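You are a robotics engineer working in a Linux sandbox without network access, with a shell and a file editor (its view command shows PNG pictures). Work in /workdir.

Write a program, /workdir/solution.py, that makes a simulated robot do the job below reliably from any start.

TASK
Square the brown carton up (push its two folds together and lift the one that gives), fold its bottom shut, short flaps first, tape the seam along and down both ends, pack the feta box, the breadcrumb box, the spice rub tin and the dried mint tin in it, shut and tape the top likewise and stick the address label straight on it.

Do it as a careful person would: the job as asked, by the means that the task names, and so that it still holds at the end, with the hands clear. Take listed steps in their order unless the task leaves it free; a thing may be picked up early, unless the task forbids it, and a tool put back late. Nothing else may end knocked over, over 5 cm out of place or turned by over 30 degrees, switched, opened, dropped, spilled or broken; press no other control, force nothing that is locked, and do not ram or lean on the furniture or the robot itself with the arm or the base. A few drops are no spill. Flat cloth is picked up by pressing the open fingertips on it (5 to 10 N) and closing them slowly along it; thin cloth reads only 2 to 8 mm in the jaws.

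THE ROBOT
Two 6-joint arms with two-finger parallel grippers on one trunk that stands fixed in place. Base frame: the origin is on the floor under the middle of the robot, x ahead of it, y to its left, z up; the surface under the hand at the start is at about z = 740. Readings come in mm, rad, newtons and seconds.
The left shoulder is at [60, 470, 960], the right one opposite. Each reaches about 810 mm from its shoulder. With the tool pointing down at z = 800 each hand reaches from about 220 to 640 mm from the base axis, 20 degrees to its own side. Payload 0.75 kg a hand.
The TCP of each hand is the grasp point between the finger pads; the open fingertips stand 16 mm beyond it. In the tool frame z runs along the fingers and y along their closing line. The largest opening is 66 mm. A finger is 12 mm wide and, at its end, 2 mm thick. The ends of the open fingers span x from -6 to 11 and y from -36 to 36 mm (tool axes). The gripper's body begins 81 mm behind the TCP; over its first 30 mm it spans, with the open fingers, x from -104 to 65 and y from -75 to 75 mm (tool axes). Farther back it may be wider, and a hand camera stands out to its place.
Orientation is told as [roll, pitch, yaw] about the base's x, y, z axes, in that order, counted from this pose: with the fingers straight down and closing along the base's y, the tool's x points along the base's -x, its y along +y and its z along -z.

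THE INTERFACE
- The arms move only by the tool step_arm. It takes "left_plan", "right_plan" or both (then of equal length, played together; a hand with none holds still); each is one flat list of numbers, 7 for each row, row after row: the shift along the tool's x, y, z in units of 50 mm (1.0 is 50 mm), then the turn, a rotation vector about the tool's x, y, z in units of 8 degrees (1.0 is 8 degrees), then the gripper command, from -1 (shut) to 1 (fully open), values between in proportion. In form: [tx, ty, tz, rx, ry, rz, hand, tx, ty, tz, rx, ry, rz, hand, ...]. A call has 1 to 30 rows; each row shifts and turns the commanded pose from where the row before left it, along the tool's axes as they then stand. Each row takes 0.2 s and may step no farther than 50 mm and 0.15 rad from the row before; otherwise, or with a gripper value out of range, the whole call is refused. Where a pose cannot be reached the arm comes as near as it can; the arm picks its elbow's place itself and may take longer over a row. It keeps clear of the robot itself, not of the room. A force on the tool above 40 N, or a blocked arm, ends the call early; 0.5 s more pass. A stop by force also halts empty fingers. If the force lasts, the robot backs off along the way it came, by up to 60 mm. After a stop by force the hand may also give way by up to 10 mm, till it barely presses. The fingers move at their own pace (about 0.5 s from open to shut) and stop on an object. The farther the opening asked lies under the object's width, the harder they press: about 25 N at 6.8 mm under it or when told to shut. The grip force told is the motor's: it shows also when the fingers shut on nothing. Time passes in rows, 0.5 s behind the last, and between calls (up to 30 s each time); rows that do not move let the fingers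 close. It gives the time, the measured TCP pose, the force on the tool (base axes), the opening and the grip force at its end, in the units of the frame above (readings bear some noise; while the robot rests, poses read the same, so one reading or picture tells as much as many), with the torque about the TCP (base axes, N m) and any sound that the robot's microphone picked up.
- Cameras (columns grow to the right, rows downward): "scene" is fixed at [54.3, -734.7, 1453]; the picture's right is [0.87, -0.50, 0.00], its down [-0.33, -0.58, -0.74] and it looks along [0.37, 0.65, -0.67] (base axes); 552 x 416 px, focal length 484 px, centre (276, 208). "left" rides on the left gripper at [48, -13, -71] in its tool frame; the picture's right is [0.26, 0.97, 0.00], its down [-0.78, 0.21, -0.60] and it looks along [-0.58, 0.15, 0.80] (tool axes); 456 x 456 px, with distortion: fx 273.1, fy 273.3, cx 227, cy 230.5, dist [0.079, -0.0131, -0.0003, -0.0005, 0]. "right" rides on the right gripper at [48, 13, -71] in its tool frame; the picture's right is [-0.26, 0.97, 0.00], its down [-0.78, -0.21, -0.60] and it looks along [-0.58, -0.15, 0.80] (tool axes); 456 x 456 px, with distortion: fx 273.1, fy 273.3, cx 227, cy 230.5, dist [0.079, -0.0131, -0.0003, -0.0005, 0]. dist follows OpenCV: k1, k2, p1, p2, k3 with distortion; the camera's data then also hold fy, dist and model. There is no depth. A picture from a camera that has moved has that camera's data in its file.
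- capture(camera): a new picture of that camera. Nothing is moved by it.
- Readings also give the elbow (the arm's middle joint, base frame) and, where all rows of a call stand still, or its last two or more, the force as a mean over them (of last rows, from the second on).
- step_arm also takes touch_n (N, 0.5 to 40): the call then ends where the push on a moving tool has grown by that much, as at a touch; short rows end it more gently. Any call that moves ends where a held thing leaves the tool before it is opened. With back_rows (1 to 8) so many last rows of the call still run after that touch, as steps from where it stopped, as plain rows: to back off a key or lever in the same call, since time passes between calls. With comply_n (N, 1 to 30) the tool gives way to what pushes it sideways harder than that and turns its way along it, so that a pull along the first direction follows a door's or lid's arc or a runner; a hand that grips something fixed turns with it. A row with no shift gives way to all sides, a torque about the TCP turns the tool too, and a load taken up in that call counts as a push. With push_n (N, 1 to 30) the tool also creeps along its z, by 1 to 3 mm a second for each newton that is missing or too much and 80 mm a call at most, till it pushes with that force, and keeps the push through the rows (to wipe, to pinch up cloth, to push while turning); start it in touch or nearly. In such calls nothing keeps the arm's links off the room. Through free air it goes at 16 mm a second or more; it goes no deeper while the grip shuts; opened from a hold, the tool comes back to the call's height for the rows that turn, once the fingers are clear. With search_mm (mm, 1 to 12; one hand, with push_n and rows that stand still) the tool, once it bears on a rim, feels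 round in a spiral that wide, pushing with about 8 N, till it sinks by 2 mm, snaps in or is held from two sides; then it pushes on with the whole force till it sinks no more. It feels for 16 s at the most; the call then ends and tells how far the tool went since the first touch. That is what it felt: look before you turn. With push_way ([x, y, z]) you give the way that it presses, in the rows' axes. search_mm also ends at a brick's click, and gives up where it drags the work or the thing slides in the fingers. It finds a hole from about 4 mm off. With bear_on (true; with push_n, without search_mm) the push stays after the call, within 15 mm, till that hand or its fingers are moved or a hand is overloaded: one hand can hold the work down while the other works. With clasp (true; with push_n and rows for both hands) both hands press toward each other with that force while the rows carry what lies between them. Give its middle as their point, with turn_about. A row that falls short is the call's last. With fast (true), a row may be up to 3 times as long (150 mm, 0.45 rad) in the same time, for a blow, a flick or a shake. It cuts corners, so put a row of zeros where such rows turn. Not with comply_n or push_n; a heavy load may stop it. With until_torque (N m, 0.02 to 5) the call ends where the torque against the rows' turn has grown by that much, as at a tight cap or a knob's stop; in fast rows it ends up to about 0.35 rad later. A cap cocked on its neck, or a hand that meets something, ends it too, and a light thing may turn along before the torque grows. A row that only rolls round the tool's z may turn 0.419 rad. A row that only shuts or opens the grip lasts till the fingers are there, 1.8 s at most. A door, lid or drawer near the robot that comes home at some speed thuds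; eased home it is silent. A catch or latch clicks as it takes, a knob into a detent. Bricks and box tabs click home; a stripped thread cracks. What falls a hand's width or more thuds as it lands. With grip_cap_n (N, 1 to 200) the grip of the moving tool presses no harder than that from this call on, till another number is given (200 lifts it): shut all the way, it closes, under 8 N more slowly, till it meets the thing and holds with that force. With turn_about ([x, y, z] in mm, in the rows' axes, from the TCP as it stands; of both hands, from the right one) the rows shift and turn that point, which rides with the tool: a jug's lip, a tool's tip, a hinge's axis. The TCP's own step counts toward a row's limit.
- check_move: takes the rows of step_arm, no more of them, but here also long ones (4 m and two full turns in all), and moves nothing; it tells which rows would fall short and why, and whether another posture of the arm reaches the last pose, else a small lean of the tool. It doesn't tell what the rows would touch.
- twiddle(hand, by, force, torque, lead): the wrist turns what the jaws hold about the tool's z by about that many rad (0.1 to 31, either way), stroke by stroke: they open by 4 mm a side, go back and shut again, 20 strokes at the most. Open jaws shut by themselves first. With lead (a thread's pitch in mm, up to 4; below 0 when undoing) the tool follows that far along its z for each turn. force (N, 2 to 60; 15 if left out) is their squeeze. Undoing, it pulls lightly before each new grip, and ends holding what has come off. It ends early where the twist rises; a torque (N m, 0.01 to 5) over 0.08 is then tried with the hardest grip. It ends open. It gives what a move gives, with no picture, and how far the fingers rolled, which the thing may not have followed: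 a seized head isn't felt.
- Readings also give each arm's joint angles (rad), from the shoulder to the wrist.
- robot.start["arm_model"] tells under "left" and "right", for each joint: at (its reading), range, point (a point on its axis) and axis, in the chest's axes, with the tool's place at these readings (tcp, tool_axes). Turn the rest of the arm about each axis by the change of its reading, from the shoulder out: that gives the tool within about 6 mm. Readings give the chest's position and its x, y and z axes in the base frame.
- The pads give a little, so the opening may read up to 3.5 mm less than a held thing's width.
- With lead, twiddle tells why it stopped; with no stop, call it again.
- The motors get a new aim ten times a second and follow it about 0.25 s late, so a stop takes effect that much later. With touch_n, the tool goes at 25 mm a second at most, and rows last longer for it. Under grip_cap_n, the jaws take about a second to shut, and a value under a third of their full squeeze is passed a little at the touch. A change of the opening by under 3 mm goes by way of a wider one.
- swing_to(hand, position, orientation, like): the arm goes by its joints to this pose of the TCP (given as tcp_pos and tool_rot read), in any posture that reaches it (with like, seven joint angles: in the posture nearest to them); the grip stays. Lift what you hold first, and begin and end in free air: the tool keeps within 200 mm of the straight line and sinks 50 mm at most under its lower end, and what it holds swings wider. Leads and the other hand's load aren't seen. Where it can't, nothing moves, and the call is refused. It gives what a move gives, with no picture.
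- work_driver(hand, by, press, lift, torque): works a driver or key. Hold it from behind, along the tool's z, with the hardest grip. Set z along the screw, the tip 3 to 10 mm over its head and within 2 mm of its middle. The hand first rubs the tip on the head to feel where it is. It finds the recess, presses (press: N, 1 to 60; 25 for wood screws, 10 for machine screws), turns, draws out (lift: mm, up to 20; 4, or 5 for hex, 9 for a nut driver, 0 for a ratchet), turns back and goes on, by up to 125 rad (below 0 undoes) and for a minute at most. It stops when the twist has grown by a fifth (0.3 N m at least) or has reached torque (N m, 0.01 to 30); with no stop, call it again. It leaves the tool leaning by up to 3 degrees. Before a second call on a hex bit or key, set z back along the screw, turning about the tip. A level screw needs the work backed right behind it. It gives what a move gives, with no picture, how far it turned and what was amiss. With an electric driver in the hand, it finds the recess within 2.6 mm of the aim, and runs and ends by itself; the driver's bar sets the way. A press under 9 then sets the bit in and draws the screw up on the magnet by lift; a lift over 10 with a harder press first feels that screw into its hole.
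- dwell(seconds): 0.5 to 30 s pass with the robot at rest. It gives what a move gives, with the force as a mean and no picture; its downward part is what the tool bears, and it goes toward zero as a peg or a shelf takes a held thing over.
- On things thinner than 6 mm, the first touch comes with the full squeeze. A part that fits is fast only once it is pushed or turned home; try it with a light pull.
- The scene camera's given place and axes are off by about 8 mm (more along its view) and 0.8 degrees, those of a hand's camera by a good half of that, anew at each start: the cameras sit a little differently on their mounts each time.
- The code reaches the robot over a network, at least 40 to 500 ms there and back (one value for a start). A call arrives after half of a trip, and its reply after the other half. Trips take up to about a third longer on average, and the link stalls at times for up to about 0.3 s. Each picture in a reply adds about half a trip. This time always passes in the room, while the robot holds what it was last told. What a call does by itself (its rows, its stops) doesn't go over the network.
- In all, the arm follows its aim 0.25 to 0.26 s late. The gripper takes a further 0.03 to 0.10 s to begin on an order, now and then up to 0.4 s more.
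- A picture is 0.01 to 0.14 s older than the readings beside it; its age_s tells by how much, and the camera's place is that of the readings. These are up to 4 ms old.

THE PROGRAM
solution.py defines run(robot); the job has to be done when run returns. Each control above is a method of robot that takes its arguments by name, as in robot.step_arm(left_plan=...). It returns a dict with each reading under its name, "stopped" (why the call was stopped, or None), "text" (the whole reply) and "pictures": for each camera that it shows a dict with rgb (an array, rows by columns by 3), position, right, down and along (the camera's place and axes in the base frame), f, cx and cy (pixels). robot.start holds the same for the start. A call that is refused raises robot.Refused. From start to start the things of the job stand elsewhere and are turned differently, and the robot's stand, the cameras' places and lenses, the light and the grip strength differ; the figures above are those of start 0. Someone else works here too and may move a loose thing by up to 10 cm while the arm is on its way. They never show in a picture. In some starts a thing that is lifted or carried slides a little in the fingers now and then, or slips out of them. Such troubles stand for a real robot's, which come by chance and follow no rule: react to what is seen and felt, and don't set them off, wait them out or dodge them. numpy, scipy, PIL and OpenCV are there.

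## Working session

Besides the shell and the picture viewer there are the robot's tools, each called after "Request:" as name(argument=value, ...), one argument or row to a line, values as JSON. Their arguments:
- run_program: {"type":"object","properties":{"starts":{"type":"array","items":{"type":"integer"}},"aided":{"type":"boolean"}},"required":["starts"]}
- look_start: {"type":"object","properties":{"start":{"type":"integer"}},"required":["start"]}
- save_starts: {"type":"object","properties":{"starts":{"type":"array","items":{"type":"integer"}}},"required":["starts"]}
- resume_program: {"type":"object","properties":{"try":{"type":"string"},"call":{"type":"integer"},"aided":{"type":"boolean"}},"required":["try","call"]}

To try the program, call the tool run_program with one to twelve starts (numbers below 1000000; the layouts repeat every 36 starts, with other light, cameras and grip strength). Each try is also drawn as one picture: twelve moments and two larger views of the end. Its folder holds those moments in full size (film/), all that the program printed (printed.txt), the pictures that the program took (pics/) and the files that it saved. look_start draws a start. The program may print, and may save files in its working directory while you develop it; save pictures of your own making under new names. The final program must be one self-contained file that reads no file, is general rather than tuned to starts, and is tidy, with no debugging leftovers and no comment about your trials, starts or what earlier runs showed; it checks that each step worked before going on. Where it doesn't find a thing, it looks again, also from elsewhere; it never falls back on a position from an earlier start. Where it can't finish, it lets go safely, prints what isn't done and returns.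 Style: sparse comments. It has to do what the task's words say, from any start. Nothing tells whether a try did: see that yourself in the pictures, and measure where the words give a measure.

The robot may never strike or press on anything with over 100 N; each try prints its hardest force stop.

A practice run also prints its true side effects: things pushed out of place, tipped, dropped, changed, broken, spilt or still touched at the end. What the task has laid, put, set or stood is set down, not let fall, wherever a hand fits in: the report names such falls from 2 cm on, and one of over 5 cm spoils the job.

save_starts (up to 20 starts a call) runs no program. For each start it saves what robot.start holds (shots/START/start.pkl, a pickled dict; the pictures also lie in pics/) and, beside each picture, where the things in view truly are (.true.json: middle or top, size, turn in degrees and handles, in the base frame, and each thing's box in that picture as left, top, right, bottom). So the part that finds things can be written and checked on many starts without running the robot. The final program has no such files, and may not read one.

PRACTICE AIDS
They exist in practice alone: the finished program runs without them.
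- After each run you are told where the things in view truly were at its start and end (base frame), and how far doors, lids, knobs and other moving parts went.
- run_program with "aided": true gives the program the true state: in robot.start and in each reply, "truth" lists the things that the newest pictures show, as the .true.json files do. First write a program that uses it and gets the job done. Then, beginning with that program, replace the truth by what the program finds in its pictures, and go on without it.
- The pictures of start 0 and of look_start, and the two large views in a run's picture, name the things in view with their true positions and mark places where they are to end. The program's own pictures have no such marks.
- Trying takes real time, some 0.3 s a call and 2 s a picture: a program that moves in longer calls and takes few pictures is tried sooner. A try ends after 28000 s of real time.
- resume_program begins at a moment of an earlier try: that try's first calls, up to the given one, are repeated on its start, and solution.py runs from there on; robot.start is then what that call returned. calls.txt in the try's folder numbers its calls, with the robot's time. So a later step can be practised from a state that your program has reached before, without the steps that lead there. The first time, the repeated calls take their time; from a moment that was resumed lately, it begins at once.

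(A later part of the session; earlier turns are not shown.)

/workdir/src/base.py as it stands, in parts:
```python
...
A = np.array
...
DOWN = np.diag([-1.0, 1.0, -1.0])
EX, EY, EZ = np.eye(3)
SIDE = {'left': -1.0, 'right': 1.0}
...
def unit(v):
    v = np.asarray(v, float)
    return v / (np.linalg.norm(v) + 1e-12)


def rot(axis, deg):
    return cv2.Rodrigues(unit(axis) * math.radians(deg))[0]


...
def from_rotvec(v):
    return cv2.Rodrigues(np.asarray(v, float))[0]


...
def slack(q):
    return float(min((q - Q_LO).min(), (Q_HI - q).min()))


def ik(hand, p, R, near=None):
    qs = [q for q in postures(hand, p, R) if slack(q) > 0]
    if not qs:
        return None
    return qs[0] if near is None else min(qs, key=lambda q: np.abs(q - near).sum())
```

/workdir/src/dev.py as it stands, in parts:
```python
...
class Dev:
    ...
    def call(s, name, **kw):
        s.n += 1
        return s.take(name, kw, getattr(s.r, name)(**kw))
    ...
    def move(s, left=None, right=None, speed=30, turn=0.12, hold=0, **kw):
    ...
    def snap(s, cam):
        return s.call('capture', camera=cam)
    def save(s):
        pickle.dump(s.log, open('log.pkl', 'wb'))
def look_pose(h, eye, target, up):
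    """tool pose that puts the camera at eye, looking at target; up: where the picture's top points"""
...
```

View /workdir/v/a.png

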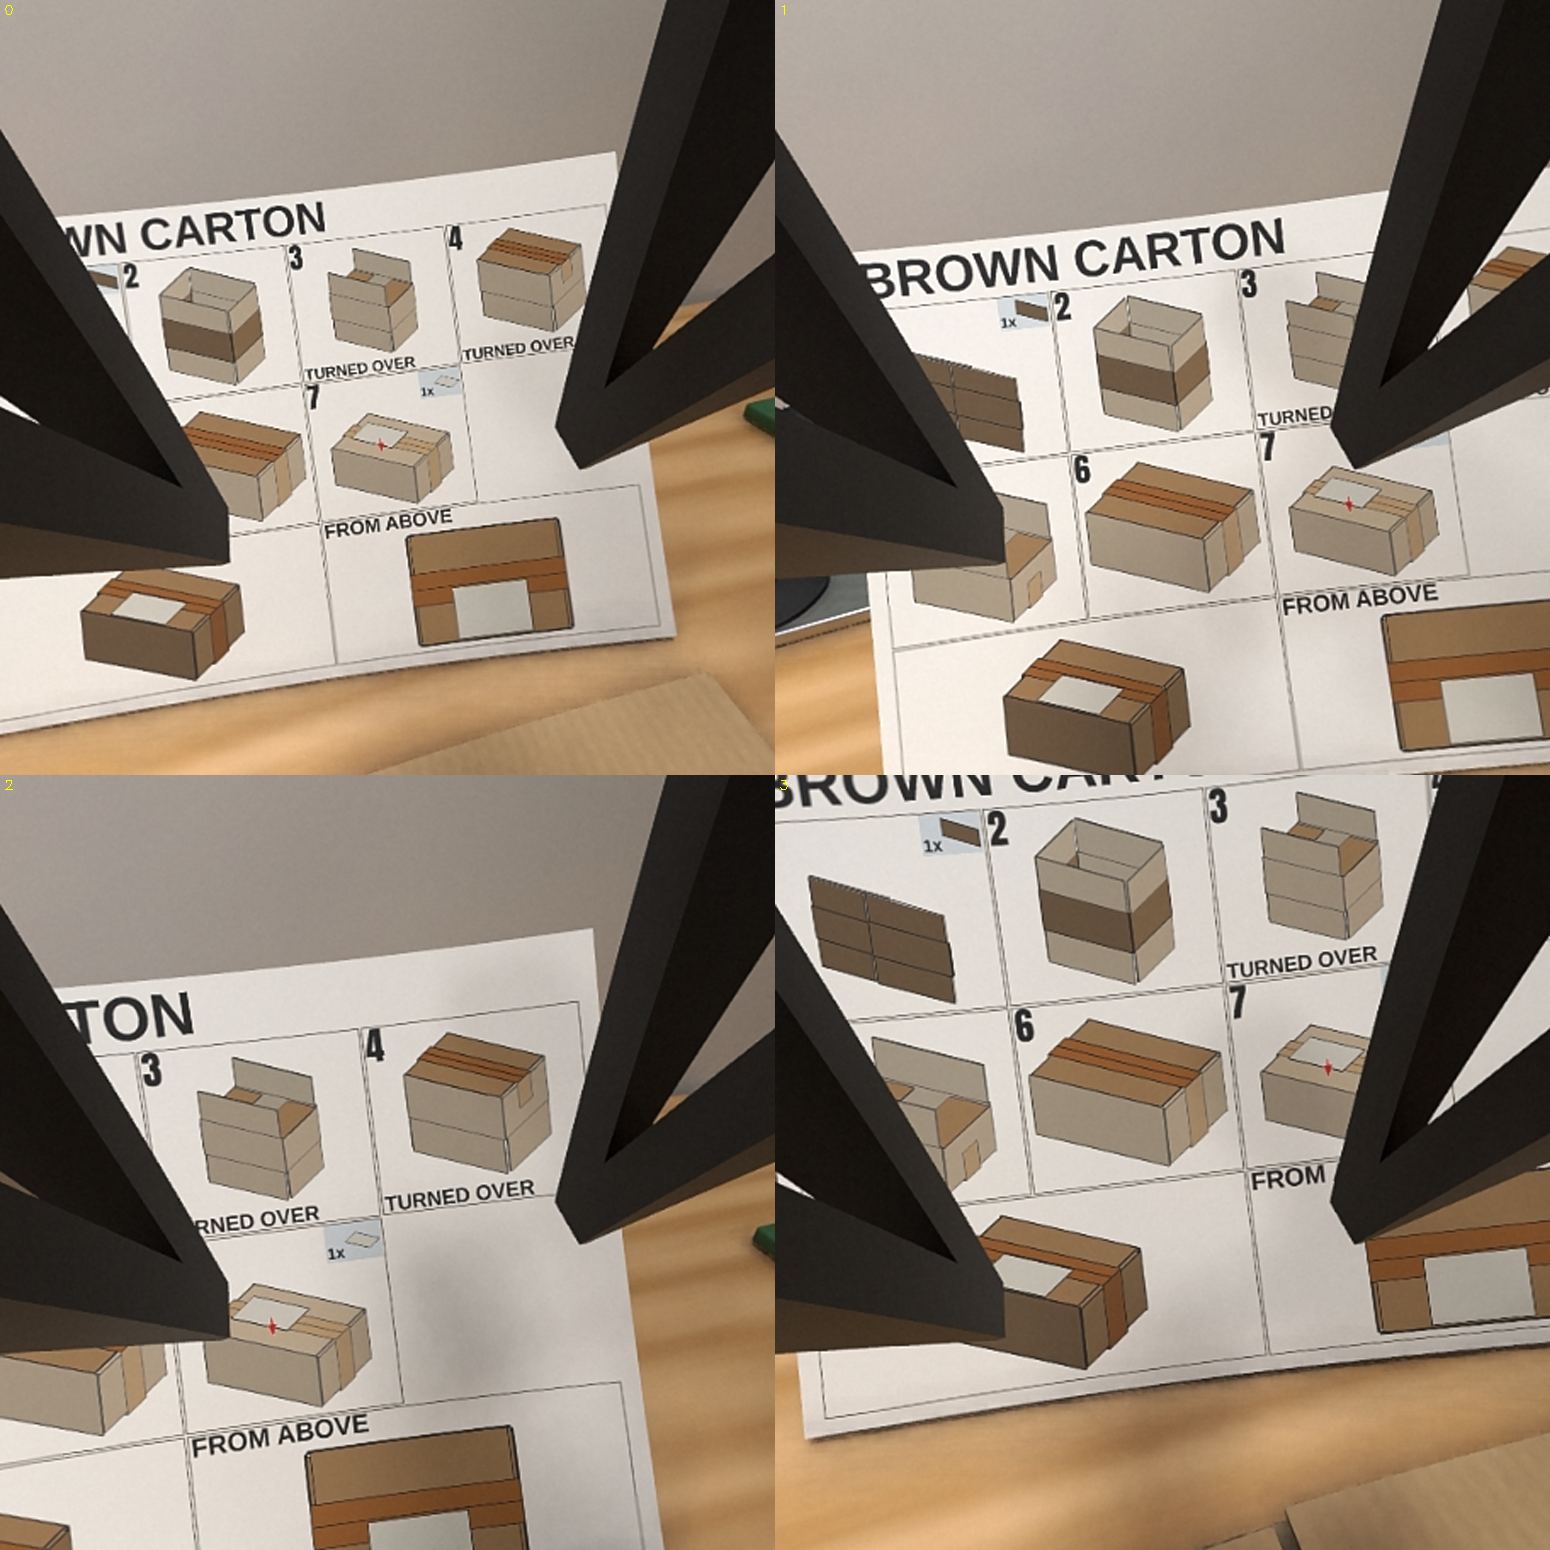

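View /workdir/v/b.png

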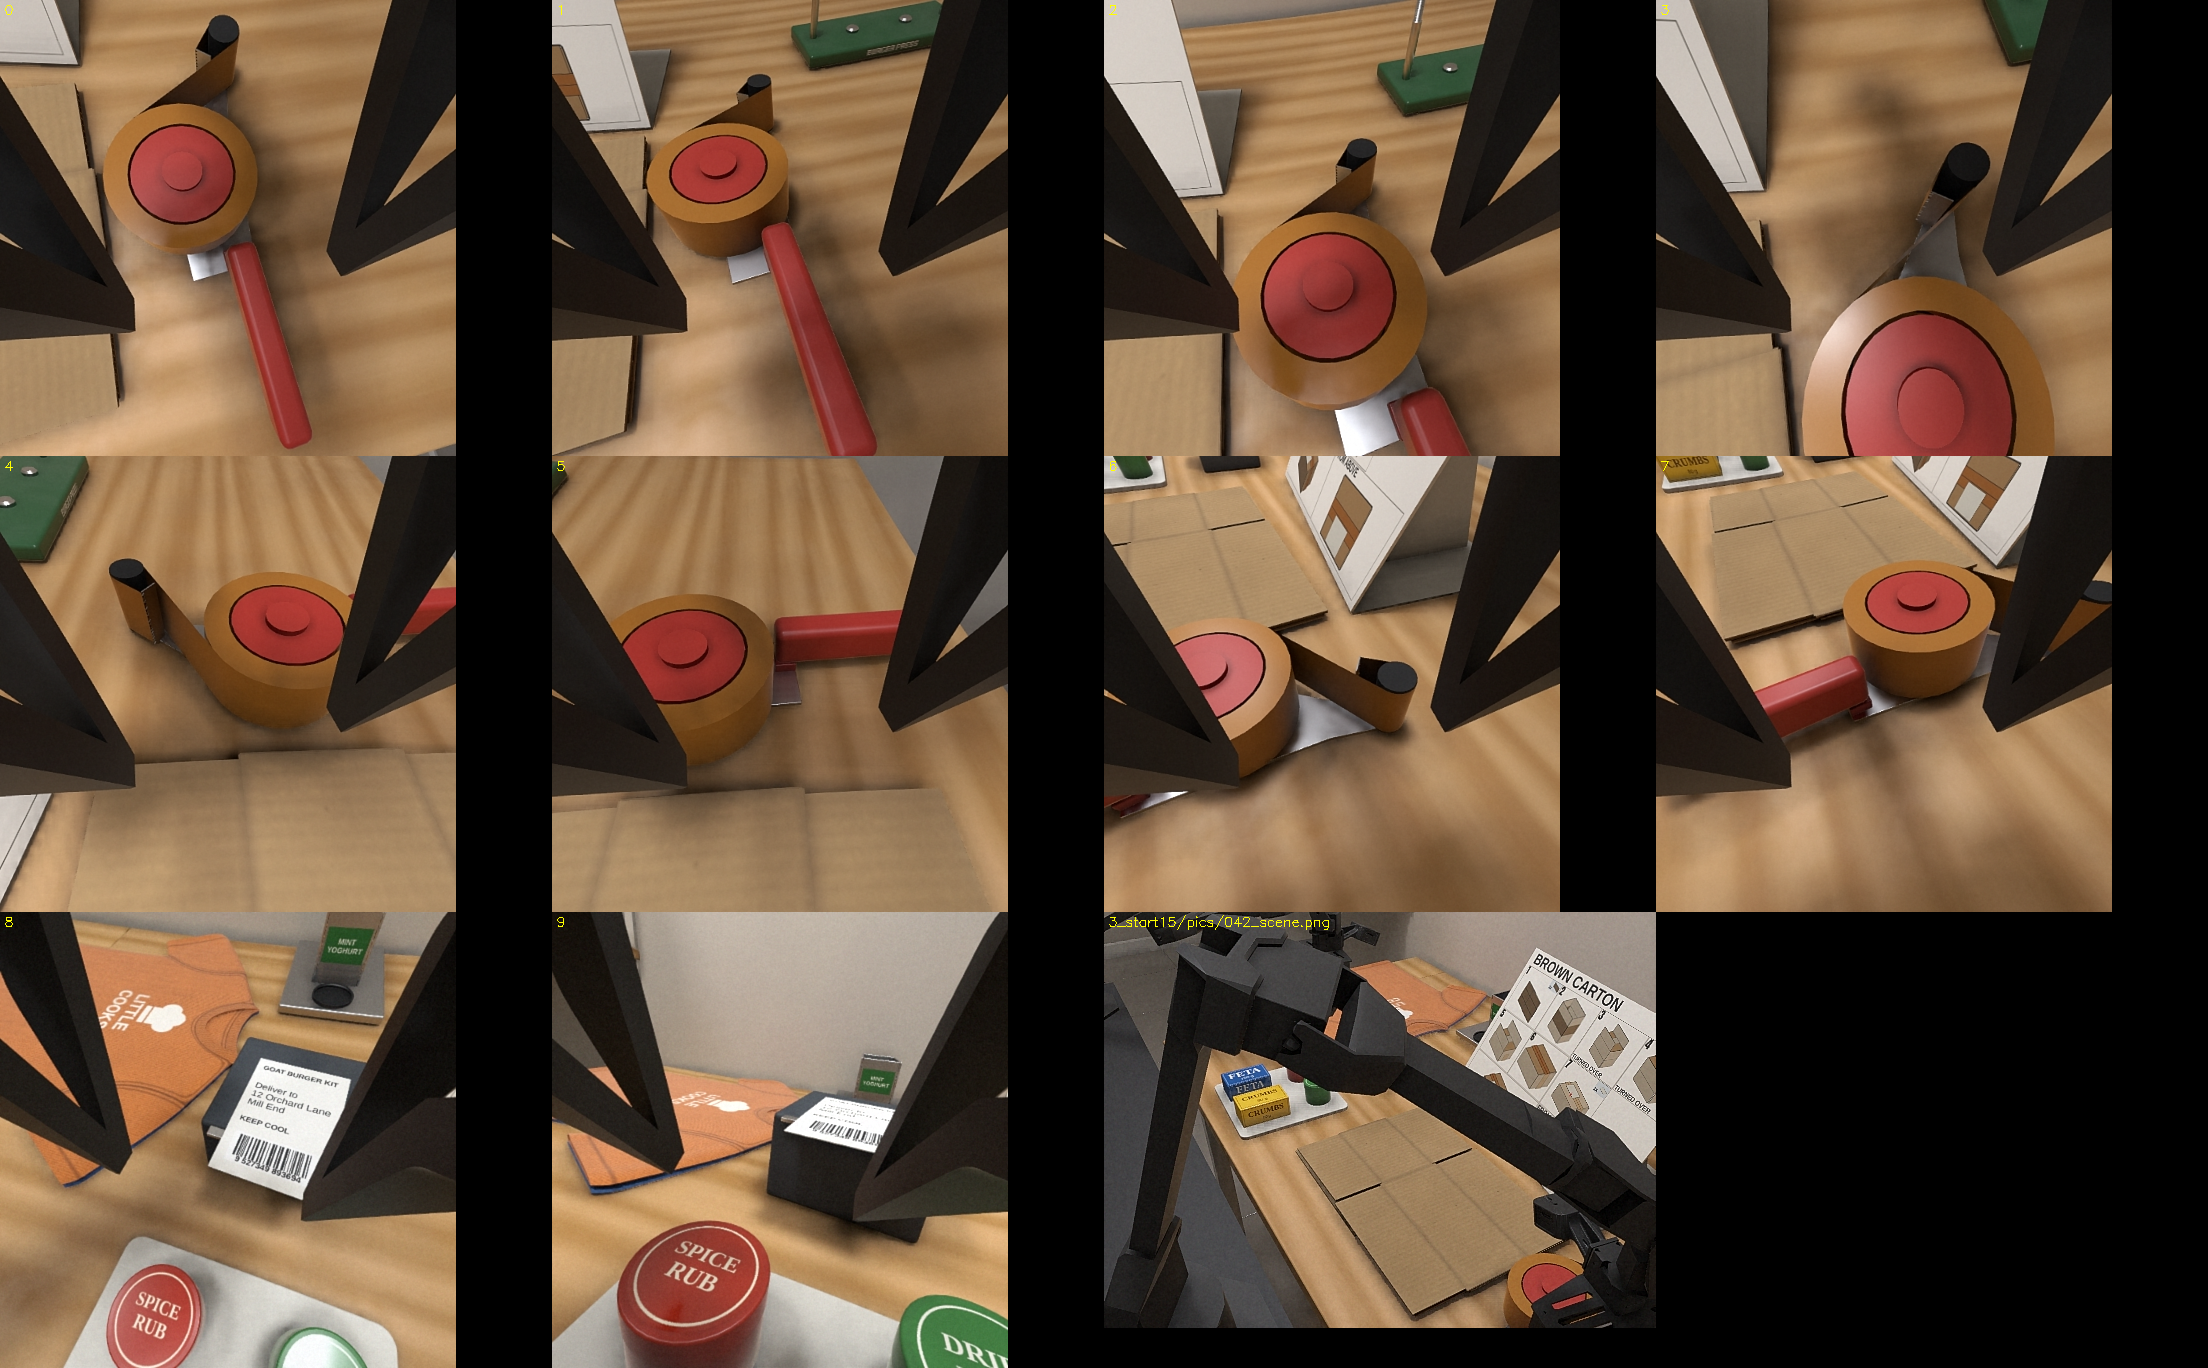

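```bash
cd /workdir; cat > src/cam.py <<'E'
class View:
    """A picture with its camera; R holds the picture's right, down and along as columns."""

    def __init__(self, pic):
        self.rgb = np.ascontiguousarray(pic['rgb'])
        self.p = A(pic['position'], float)
        u, _, vt = np.linalg.svd(np.column_stack([pic['right'], pic['down'], pic['along']]))
        self.R = u @ vt
        self.f = A([pic['f'], pic.get('fy', pic['f'])], float)
        self.c = A([pic['cx'], pic['cy']], float)
        self.dist = A(pic.get('dist', np.zeros(5)), float)
        self.h, self.w = self.rgb.shape[:2]

    def project(self, P, p=None, R=None):
        X = (np.asarray(P, float) - (self.p if p is None else p)) @ (self.R if R is None else R)
        z = np.maximum(X[..., 2], 1.0)
        x, y = X[..., 0] / z, X[..., 1] / z
        k1, k2, p1, p2, _ = self.dist
        r2 = np.minimum(x * x + y * y, 3.0)
        k = 1 + k1 * r2 + k2 * r2 * r2
        return np.stack([x * k + 2 * p1 * x * y + p2 * (r2 + 2 * x * x),
                         y * k + p1 * (r2 + 2 * y * y) + 2 * p2 * x * y], -1) * self.f + self.c

    def rays(self, uv):
        n = (np.asarray(uv, float).reshape(-1, 2) - self.c) / self.f
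        n = cv2.undistortPoints(n.reshape(-1, 1, 2), np.eye(3), self.dist).reshape(-1, 2)
        return np.column_stack([n, np.ones(len(n))]) @ self.R.T

    def on_level(self, uv, z):
        d = self.rays(uv)
        return self.p + d * ((z - self.p[2]) / np.minimum(d[:, 2], -1e-3))[:, None]
E
cat > calib0.py <<'E'
exec(open('src/base.py').read()); exec(open('src/cam.py').read())
import pickle, json
np.set_printoptions(suppress=True, linewidth=160)
def pts(t):
    s=A(t['size']); c=A(t['centre'])
    if 'tin' in t['name']:
        a=np.linspace(0,2*np.pi,48); P=np.vstack([np.column_stack([np.cos(a)*s[0]/2,np.sin(a)*s[0]/2,np.full(48,z*s[2]/2)]) for z in (-1,1)])
    else: P=A([[i,j,k] for i in (-.5,.5) for j in (-.5,.5) for k in (-.5,.5)])*s
    return P@rot(EZ,t['yaw']).T+c
def fit(v,T):
    T=[t for t in T if 'box' in t and t['name'] in ('feta box','breadcrumb box','spice rub tin','dried mint tin','address label','label feeder')]
    if len(T)<4: return None
    def res(x):
        R=from_rotvec(np.radians(x[3:]))@v.R; out=[]
        for t in T:
            uv=v.project(pts(t),v.p+x[:3],R); out.append(np.r_[uv.min(0),uv.max(0)]-A(t['box']))
        return np.concatenate(out)
    x=np.zeros(6)
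    for fs in (10,3,1): x=least_squares(lambda x:np.r_[res(x),x/A([30,30,30,10,10,10])],x,loss='cauchy',f_scale=fs).x
    r=res(x); return x,np.median(abs(r)),(abs(r)<1.5).sum(),len(r)
if __name__=='__main__':
  for i in range(36):
    s=pickle.load(open(f'shots/{i}/start.pkl','rb')); v=View(s['pictures']['left'])
    r=fit(v,json.load(open(f'shots/{i}/pics/000_left.true.json'))['things'])
    if r is None: continue
    x=r[0]; tcp=A(s['left_tcp_pos']); dt=v.p+x[:3]+from_rotvec(np.radians(x[3:]))@(tcp-v.p)-tcp
    print(i,'cam',x[:3].round(0),'rot',x[3:].round(1),'tcp',dt.round(0),round(r[1],1),r[2],r[3], 'head',round(-np.degrees(s['left_joint angles'][0])), v.f[0], v.dist[0])
E
python3 calib0.py
```

```text
0 cam [-2.  2. -4.] rot [ 1.5 -1.7 -2.6] tcp [ 1.  1. -2.] 0.3 21 24 head -54 273.1 0.079
1 cam [ 3.  6. -0.] rot [ 2.  -0.6 -3.1] tcp [4. 6. 1.] 0.6 22 24 head -51 273.1 0.079
2 cam [6. 1. 5.] rot [-0.7  2.   4.8] tcp [2. 4. 3.] 0.5 18 20 head -61 273.1 0.079
3 cam [14.  8.  3.] rot [0.5 1.9 1.9] tcp [11. 11.  1.] 0.3 20 20 head -61 273.1 0.079
4 cam [ 5. -3. -1.] rot [-2.7  1.1  2.3] tcp [ 3. -5. -2.] 0.3 20 20 head -51 273.1 0.079
5 cam [-3. -2.  8.] rot [-3.8  2.8  3.3] tcp [-7. -4.  5.] 0.5 21 24 head -42 273.1 0.079
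6 cam [ 2.  2. -3.] rot [ 1.4 -1.3 -1. ] tcp [ 4.  3. -1.] 0.2 19 20 head -60 273.1 0.079
7 cam [-3. -5.  4.] rot [-0.1  1.   1.3] tcp [-5. -4.  3.] 0.3 19 20 head -39 273.1 0.079
8 cam [ 6.  5. -0.] rot [ 0.9 -1.9 -2.7] tcp [9. 4. 2.] 0.3 18 20 head -61 273.1 0.079
9 cam [3. 2. 1.] rot [-0.8  2.4 -3.7] tcp [ 0. -2. -1.] 0.2 20 20 head -61 273.1 0.079
10 cam [-10.  -7.   4.] rot [-0.4 -1.6 -4. ] tcp [ -7. -11.   5.] 0.2 20 20 head -53 273.1 0.079
11 cam [ 3. -1.  2.] rot [ 0.5 -2.2  0.8] tcp [5. 0. 4.] 0.3 20 20 head -63 273.1 0.079
12 cam [-2.  4.  2.] rot [-1.7  0.9 -2.7] tcp [-3. -0.  1.] 0.2 17 20 head -51 273.1 0.079
13 cam [2. 2. 8.] rot [-1.7  1.4  0.7] tcp [-0.  1.  6.] 0.2 19 20 head -52 273.1 0.079
14 cam [-1. -0. -3.] rot [-0.4 -0.2 -1.7] tcp [-0. -2. -3.] 0.4 15 24 head -43 273.1 0.079
15 cam [9. 4. 4.] rot [0.2 2.8 0.5] tcp [5. 5. 2.] 0.3 20 20 head -61 273.1 0.079
16 cam [5. 4. 2.] rot [-1.2 -0.1 -4.9] tcp [ 6. -1.  2.] 0.4 18 20 head -53 273.1 0.079
17 cam [-5.  0. -3.] rot [-1.1  0.6  5.1] tcp [-7.  3. -4.] 0.3 18 20 head -42 273.1 0.079
18 cam [ 6.  1. -4.] rot [0.5 1.6 2.9] tcp [ 3.  4. -5.] 0.3 18 24 head -56 273.1 0.079
19 cam [5. 5. 2.] rot [-1.   1.6  3.6] tcp [ 2.  7. -0.] 0.2 18 20 head -53 273.1 0.079
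20 cam [ 7.  0. -6.] rot [ 2.1  1.4 -1.3] tcp [ 5.  2. -7.] 0.3 16 20 head -38 273.1 0.079
21 cam [  7. -30.  18.] rot [ 5.7 -0.1  1.1] tcp [  7. -22.  20.] 3.4 9 24 head -45 273.1 0.079
22 cam [4. 2. 8.] rot [-1.3  1.8  2.9] tcp [1. 2. 6.] 0.2 20 20 head -51 273.1 0.079
23 cam [ 6. -2.  2.] rot [-1.   1.6  2.4] tcp [ 3. -1.  1.] 0.4 21 24 head -54 273.1 0.079
24 cam [-2. -5. -2.] rot [ 0.3 -2.5  1.1] tcp [ 1. -4.  1.] 0.3 19 20 head -60 273.1 0.079
25 cam [-7. -1.  2.] rot [-0.7 -2.6  0.5] tcp [-4. -1.  4.] 0.5 21 24 head -52 273.1 0.079
26 cam [-4. -9.  3.] rot [0.5 0.6 0.4] tcp [-5. -8.  2.] 0.3 19 20 head -62 273.1 0.079
27 cam [-5. -0. -1.] rot [-2.6  0.3  1.1] tcp [-5. -3. -2.] 0.3 20 24 head -43 273.1 0.079
28 cam [ 3. -2.  5.] rot [ 4.  -2.3 -2.4] tcp [6. 0. 8.] 0.4 17 20 head -52 273.1 0.079
29 cam [ 4. 11.  7.] rot [-0.6  4.  -0.7] tcp [-0. 10.  4.] 0.2 18 20 head -56 273.1 0.079
30 cam [ 7. -7. -7.] rot [ 0.9 -0.7  3.8] tcp [ 7. -3. -6.] 0.4 20 20 head -53 273.1 0.079
31 cam [  3.  -3. -12.] rot [ 4.6 -2.6 -0.1] tcp [ 6.  2. -8.] 0.3 18 24 head -53 273.1 0.079
32 cam [-7. -1.  6.] rot [-3.5  1.2  2.2] tcp [-8. -4.  4.] 0.3 20 20 head -40 273.1 0.079
33 cam [1. 5. 5.] rot [-4.   1.4  3.4] tcp [-2.  3.  3.] 0.3 19 20 head -39 273.1 0.079
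34 cam [11.  4.  0.] rot [ 0.2  2.7 -0.1] tcp [ 8.  4. -2.] 0.2 20 20 head -60 273.1 0.079
35 cam [  5.   4. -11.] rot [ 2.2  0.1 -3.3] tcp [  6.   4. -11.] 0.2 20 20 head -61 273.1 0.079
```

```bash
cd /workdir; cat > exp2.py <<'E'
def run(robot):
    d = Dev(robot); rng = np.random.default_rng(1); t0 = time.time()
    T = {t['name']: t for t in robot.start['truth']['things']} if isinstance(robot.start['truth'], dict) else {t['name']: t for t in robot.start['truth']}
    goods = A(T['spice rub tin']['centre'])*.5+A(T['breadcrumb box']['centre'])*.5
    try:
        for h, other, park in (('left', 'right', [350,-500,1100]), ('right', 'left', [300,450,1100])):
            d.move(**{other: [(park, DOWN)]}, speed=45)
            n = 0
            while n < 26:
                tgt = goods + rng.normal(0, 20, 3)*[1,1,0]
                if h == 'right' and n % 2: tgt = A([430,-250,745.]) + rng.normal(0, 30, 3)*[1,1,0]
                eye = tgt + A([rng.uniform(-200,120), rng.uniform(-150,150)-SIDE[h]*100, rng.uniform(240,400)])
                a = rng.uniform(-2.2, 2.2)
                p, R = look_pose(h, eye, tgt, [-math.cos(a), -math.sin(a), 0])
                q = ik(h, p, R, d.q(h))
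                if q is None or slack(q) < .15 or p[2] < 950 or p[0] > 560 or p[0] < 250 or q[4] < .35 or abs(q[3]) > 1.6 or R[2,2] > .2: continue
                o = d.call('swing_to', hand=h, position=list(p), orientation=list(Rot.from_matrix(R@DOWN).as_euler('xyz')), like=list(np.insert(q, 2, 0)))
                d.cmd[h] = (p, R)
                d.move(**{h: [(p, R)]})
                d.snap(h); n += 1
                if n % 4 == 0:
                    v = rng.normal(0, 1, 3); v = unit(v)
                    for k in (1, -1):
                        d.move(**{h: [(p+k*unit([v[1],v[2],v[0]])*20, rot(v, 8*k)@R), (p, R)]}, hold=2); d.snap(h)
            d.call('swing_to', hand=h, position=[380,-SIDE[h]*250,1080], orientation=[0,0,0], like=[.7,.1,0,1.4,0,1.6,.7]); d.cmd[h] = (A([380,-SIDE[h]*250,1080.]), DOWN)
    finally:
        d.save(); print('real', time.time()-t0, time.time())
E
cat src/base.py src/dev.py exp2.py > solution.py
```

```text
(no output)
```

Request:
run_program(
  starts=[9,16],
  aided=true,
)

```text
start 9: the program ran to its end; ended at 258 s after 208 calls; force stops 0; side effects: none; picture: runs/004_start9/film.png
truly, at the start (base frame, mm): brown carton middle [410.0, -210.0, 742.0], turned -76.0 degrees; feta box middle [325.0, 101.0, 766.0], turned 12.0 degrees; brown carton inside top [366.0, -221.0, 823.0], turned -76.0 degrees; breadcrumb box middle [345.0, 7.0, 768.0], turned 12.0 degrees; spice rub tin middle [433.0, 124.0, 767.0], turned -78.0 degrees; dried mint tin middle [453.0, 30.0, 769.0], turned -78.0 degrees; address label middle [587.0, 13.0, 815.0], turned -97.0 degrees; brown carton left bottom flap middle [316.0, -198.0, 748.0], turned to 0.0 degrees (shut 90.0, open 0.0); brown carton left wall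 middle [401.0, -176.0, 748.0], turned to 2.0 degrees (shut 90.0, open 0.0); brown carton front bottom flap middle [321.0, -233.0, 742.0], turned to 0.0 degrees (shut 90.0, open 0.0); goods board middle [382.0, 64.0, 744.0], turned -78.0 degrees; brown carton left top flap middle [486.0, -154.0, 748.0], turned to 0.0 degrees (shut 90.0, open 0.0); brown carton front top flap middle [498.0, -188.0, 742.0], turned to 0.0 degrees (shut 90.0, open 0.0); brown carton back bottom flap middle [361.0, -388.0, 751.0], turned to 0.0 degrees (shut 90.0, open 0.0); brown carton back wall middle [449.0, -365.0, 751.0], turned to 178.0 degrees (shut 90.0, open 0.0); brown carton right bottom flap middle [373.0, -421.0, 745.0], turned to -0.0 degrees (shut 90.0, open 0.0)
truly, at the end (base frame, mm): brown carton middle [410.0, -210.0, 742.0], turned -76.0 degrees; feta box middle [325.0, 101.0, 766.0], turned 12.0 degrees; brown carton inside top [366.0, -221.0, 823.0], turned -76.0 degrees; breadcrumb box middle [345.0, 7.0, 768.0], turned 12.0 degrees; spice rub tin middle [433.0, 124.0, 767.0], turned -78.0 degrees; dried mint tin middle [453.0, 30.0, 769.0], turned -78.0 degrees; address label middle [587.0, 13.0, 815.0], turned -97.0 degrees; brown carton left wall middle [401.0, -176.0, 748.0], turned to 2.0 degrees (shut 90.0, open 0.0); brown carton left bottom flap middle [316.0, -198.0, 748.0], turned to 0.0 degrees (shut 90.0, open 0.0); brown carton front bottom flap middle [321.0, -233.0, 742.0], turned to 0.0 degrees (shut 90.0, open 0.0); brown carton back wall middle [449.0, -365.0, 751.0], turned to 178.0 degrees (shut 90.0, open 0.0); brown carton back bottom flap middle [361.0, -388.0, 751.0], turned to 0.0 degrees (shut 90.0, open 0.0); brown carton left top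 flap middle [486.0, -154.0, 748.0], turned to 0.0 degrees (shut 90.0, open 0.0); brown carton front top flap middle [498.0, -188.0, 742.0], turned to 0.0 degrees (shut 90.0, open 0.0); brown carton right wall middle [458.0, -399.0, 745.0], turned to 2.0 degrees (shut 90.0, open 0.0); brown carton right bottom flap middle [373.0, -421.0, 745.0], turned to -0.0 degrees (shut 90.0, open 0.0)
truly, parts that move: brown carton left bottom flap turns from 90 (shut) to 0 (open) degrees: 0 at the start, 0 to 0 on the way, 0 at the end; brown carton left wall turns from 90 (shut) to 0 (open) degrees: 2 at the start, 2 to 2 on the way, 2 at the end; brown carton front bottom flap turns from 90 (shut) to 0 (open) degrees: 0 at the start, 0 to 0 on the way, 0 at the end; brown carton left top flap turns from 90 (shut) to 0 (open) degrees: 0 at the start, 0 to 0 on the way, 0 at the end; brown carton front top flap turns from 90 (shut) to 0 (open) degrees: 0 at the start, 0 to 0 on the way, 0 at the end; brown carton back bottom flap turns from 90 (shut) to 0 (open) degrees: 0 at the start, 0 to 0 on the way, 0 at the end; brown carton back wall turns from 90 (shut) to 0 (open) degrees: 178 at the start, 178 to 178 on the way, 178 at the end; brown carton right bottom flap turns from 90 (shut) to 0 (open) degrees: -0 at the start, -0 to -0 on the way, -0 at the end
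real 381.6511538028717 1798047568.5631108

start 16: the program ran to its end; ended at 259 s after 208 calls; force stops 0; side effects: none; picture: runs/004_start16/film.png
truly, at the start (base frame, mm): brown carton middle [423.0, -169.0, 742.0], turned -96.0 degrees; feta box middle [308.0, 27.0, 766.0], turned 92.0 degrees; brown carton inside top [379.0, -164.0, 823.0], turned -96.0 degrees; breadcrumb box middle [403.0, 30.0, 768.0], turned 92.0 degrees; spice rub tin middle [304.0, 136.0, 767.0], turned 2.0 degrees; dried mint tin middle [400.0, 139.0, 769.0], turned 2.0 degrees; address label middle [573.0, 103.0, 815.0], turned -110.0 degrees; goods board middle [354.0, 76.0, 744.0], turned 2.0 degrees; brown carton left bottom flap middle [340.0, -125.0, 748.0], turned to 0.0 degrees (shut 90.0, open 0.0); brown carton front bottom flap middle [332.0, -159.0, 742.0], turned to 0.0 degrees (shut 90.0, open 0.0); brown carton left wall middle [427.0, -135.0, 748.0], turned to 2.0 degrees (shut 90.0, open 0.0); brown carton back bottom flap middle [315.0, -318.0, 751.0], turned to 0.0 degrees (shut 90.0, open 0.0); brown carton back wall middle [405.0, -328.0, 751.0], turned to 178.0 degrees (shut 90.0, open 0.0); brown carton right bottom flap middle [314.0, -353.0, 745.0], turned to -0.0 degrees (shut 90.0, open 0.0); brown carton left top flap middle [514.0, -144.0, 748.0], turned to 0.0 degrees (shut 90.0, open 0.0); brown carton front top flap middle [514.0, -180.0, 742.0], turned to 0.0 degrees (shut 90.0, open 0.0)
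truly, at the end (base frame, mm): feta box middle [308.0, 27.0, 766.0], turned 92.0 degrees; brown carton inside top [379.0, -164.0, 823.0], turned -96.0 degrees; breadcrumb box middle [403.0, 30.0, 768.0], turned 92.0 degrees; spice rub tin middle [304.0, 136.0, 767.0], turned 2.0 degrees; dried mint tin middle [400.0, 139.0, 769.0], turned 2.0 degrees; address label middle [573.0, 103.0, 815.0], turned -110.0 degrees; brown carton back wall middle [405.0, -328.0, 751.0], turned to 178.0 degrees (shut 90.0, open 0.0); brown carton back bottom flap middle [315.0, -318.0, 751.0], turned to 0.0 degrees (shut 90.0, open 0.0); brown carton front bottom flap middle [332.0, -159.0, 742.0], turned to 0.0 degrees (shut 90.0, open 0.0); brown carton left wall middle [427.0, -135.0, 748.0], turned to 2.0 degrees (shut 90.0, open 0.0); brown carton right wall middle [401.0, -363.0, 745.0], turned to 2.0 degrees (shut 90.0, open 0.0); brown carton left bottom flap middle [340.0, -125.0, 748.0], turned to 0.0 degrees (shut 90.0, open 0.0); brown carton right bottom flap middle [314.0, -353.0, 745.0], turned to -0.0 degrees (shut 90.0, open 0.0); brown carton back top flap middle [496.0, -338.0, 751.0], turned to 0.0 degrees (shut 90.0, open 0.0); brown carton front top flap middle [514.0, -180.0, 742.0], turned to 0.0 degrees (shut 90.0, open 0.0); brown carton left top flap middle [514.0, -144.0, 748.0], turned to 0.0 degrees (shut 90.0, open 0.0)
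truly, parts that move: brown carton left bottom flap turns from 90 (shut) to 0 (open) degrees: 0 at the start, 0 to 0 on the way, 0 at the end; brown carton front bottom flap turns from 90 (shut) to 0 (open) degrees: 0 at the start, 0 to 0 on the way, 0 at the end; brown carton left wall turns from 90 (shut) to 0 (open) degrees: 2 at the start, 2 to 2 on the way, 2 at the end; brown carton back bottom flap turns from 90 (shut) to 0 (open) degrees: 0 at the start, 0 to 0 on the way, 0 at the end; brown carton back wall turns from 90 (shut) to 0 (open) degrees: 178 at the start, 178 to 178 on the way, 178 at the end; brown carton right bottom flap turns from 90 (shut) to 0 (open) degrees: -0 at the start, -0 to -0 on the way, -0 at the end; brown carton left top flap turns from 90 (shut) to 0 (open) degrees: 0 at the start, 0 to 0 on the way, 0 at the end; brown carton front top flap turns from 90 (shut) to 0 (open) degrees: 0 at the start, 0 to 0 on the way, 0 at the end
real 387.8789403438568 1798047577.2149763
```

```bash
cd /workdir; cat > calib1.py <<'E'
exec(open('calib0.py').read().split("if __name__")[0])
import sys
def things(o):
    t=o['truth']; return t['things'] if isinstance(t,dict) else t
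def panel(t):
    n=t['name']; c=A(t['centre'],float); ax=unit(t['axis'])
    if 'wall' in n:
        L=230 if 'back' in n else 160; H=101 if 'back' in n else 93
        u=np.cross(ax,EZ); return A([c+i*L*u+j*H*ax+EZ*1.5 for i in (-.5,.5) for j in (-.5,.5)])
    L=230 if 'back' in n else 148; u=np.cross(ax,EZ)
    return A([c+i*L*ax+j*80*u+EZ*1.5 for i in (-.5,.5) for j in (-.5,.5)])
GOODS=('feta box','breadcrumb box','spice rub tin','dried mint tin','address label','label feeder')
def fit2(v,T,x0=None):
    T=[(pts(t),A(t['box'])) for t in T if 'box' in t and t['name'] in GOODS]
    if len(T)<4: return None
    def res(x):
        R=from_rotvec(np.radians(x[3:]))@v.R; out=[]
        for P,b in T:
            uv=v.project(P,v.p+x[:3],R); out.append(np.r_[uv.min(0),uv.max(0)]-b)
        return np.concatenate(out)
    x=np.zeros(6)
    for fs in (10,3,1,.6): x=least_squares(lambda x:np.r_[res(x),x/A([30,30,30,10,10,10])],x,loss='cauchy',f_scale=fs).x
    r=res(x); return x,(abs(r)<1.2).sum(),len(r),T,abs(r)<1.2
def load(run):
    log=pickle.load(open(f'runs/{run}/log.pkl','rb')); D=[]; last=None
    for name,kw,o in log:
        if 'left_tcp_pos' in o: last=o
        if name=='capture':
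            h=kw['camera']; v=View(o['pictures'][h]); r=fit2(v,things(o))
            if r is None or r[1]<14: continue
            q=np.delete(A(last[h+'_joint angles']),2); p=A(last[h+'_tcp_pos']); R=Rot.from_euler('xyz',last[h+'_tool_rot']).as_matrix()@DOWN
            D.append(dict(h=h,q=q,p=p,R=R,v=v,x=r[0],T=r[3],ok=r[4],F=A(last[h+'_contact_force']),M=A(last[h+'_torque'])))
    return D
if __name__=='__main__':
  for run in sys.argv[1:]:
    D=load(run); pickle.dump([{k:v for k,v in d.items()} for d in D],open(f'v/cal_{run}.pkl','wb'))
    for d in D:
        x=d['x']; v=d['v']; dt=v.p+x[:3]+from_rotvec(np.radians(x[3:]))@(d['p']-v.p)-d['p']
        if run==sys.argv[1]: print(d['h'][0],np.degrees(d['q']).round(0),'tcp',dt.round(0),'rot',x[3:].round(1),'tool',(d['R'].T@x[3:]).round(1),d['ok'].sum())
E
python3 calib1.py 004_start9 004_start16
```

```text
(no output)
```

```bash
cd /workdir; python3 - <<'E'
import pickle
log=pickle.load(open('runs/004_start9/log.pkl','rb'))
for name,kw,o in log:
    if name=='capture':
        print(type(o['truth']), str(o['truth'])[:900]); break
E
ls runs/004_start9/pics | head -12
```

```text
<class 'list'> [{'name': 'brown carton', 'centre': [410.0, -210.0, 742.0], 'size': [230.0, 101.0, 4.0], 'yaw': -76.0, 'tilt': 0, 'foot_top_z': [740.0, 743.0]}, {'name': 'feta box', 'centre': [325.0, 101.0, 766.0], 'size': [85.0, 52.0, 36.0], 'yaw': 12.0, 'tilt': 0, 'foot_top_z': [748.0, 784.0]}, {'name': 'brown carton inside', 'top': [366.0, -221.0, 823.0], 'size': [218.0, 148.0], 'yaw': -76.0}, {'name': 'breadcrumb box', 'centre': [345.0, 7.0, 768.0], 'size': [90.0, 50.0, 40.0], 'yaw': 12.0, 'tilt': 0, 'foot_top_z': [748.0, 788.0]}, {'name': 'spice rub tin', 'centre': [433.0, 124.0, 767.0], 'size': [54.0, 54.0, 38.0], 'yaw': -78.0, 'tilt':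 0, 'foot_top_z': [748.0, 786.0]}, {'name': 'dried mint tin', 'centre': [453.0, 30.0, 769.0], 'size': [50.0, 50.0, 42.0], 'yaw': -78.0, 'tilt': 0, 'foot_top_z': [748.0, 790.0]}, {'name': 'address label', 'centre': [587.0, 13.0, 815.0], 'size': [76.0, 114.0, 0.0], 'ya
000_left.json
000_left.png
000_right.json
000_right.png
000_scene.json
000_scene.png
005_left.json
005_left.png
008_left.json
008_left.png
012_left.json
012_left.png
```

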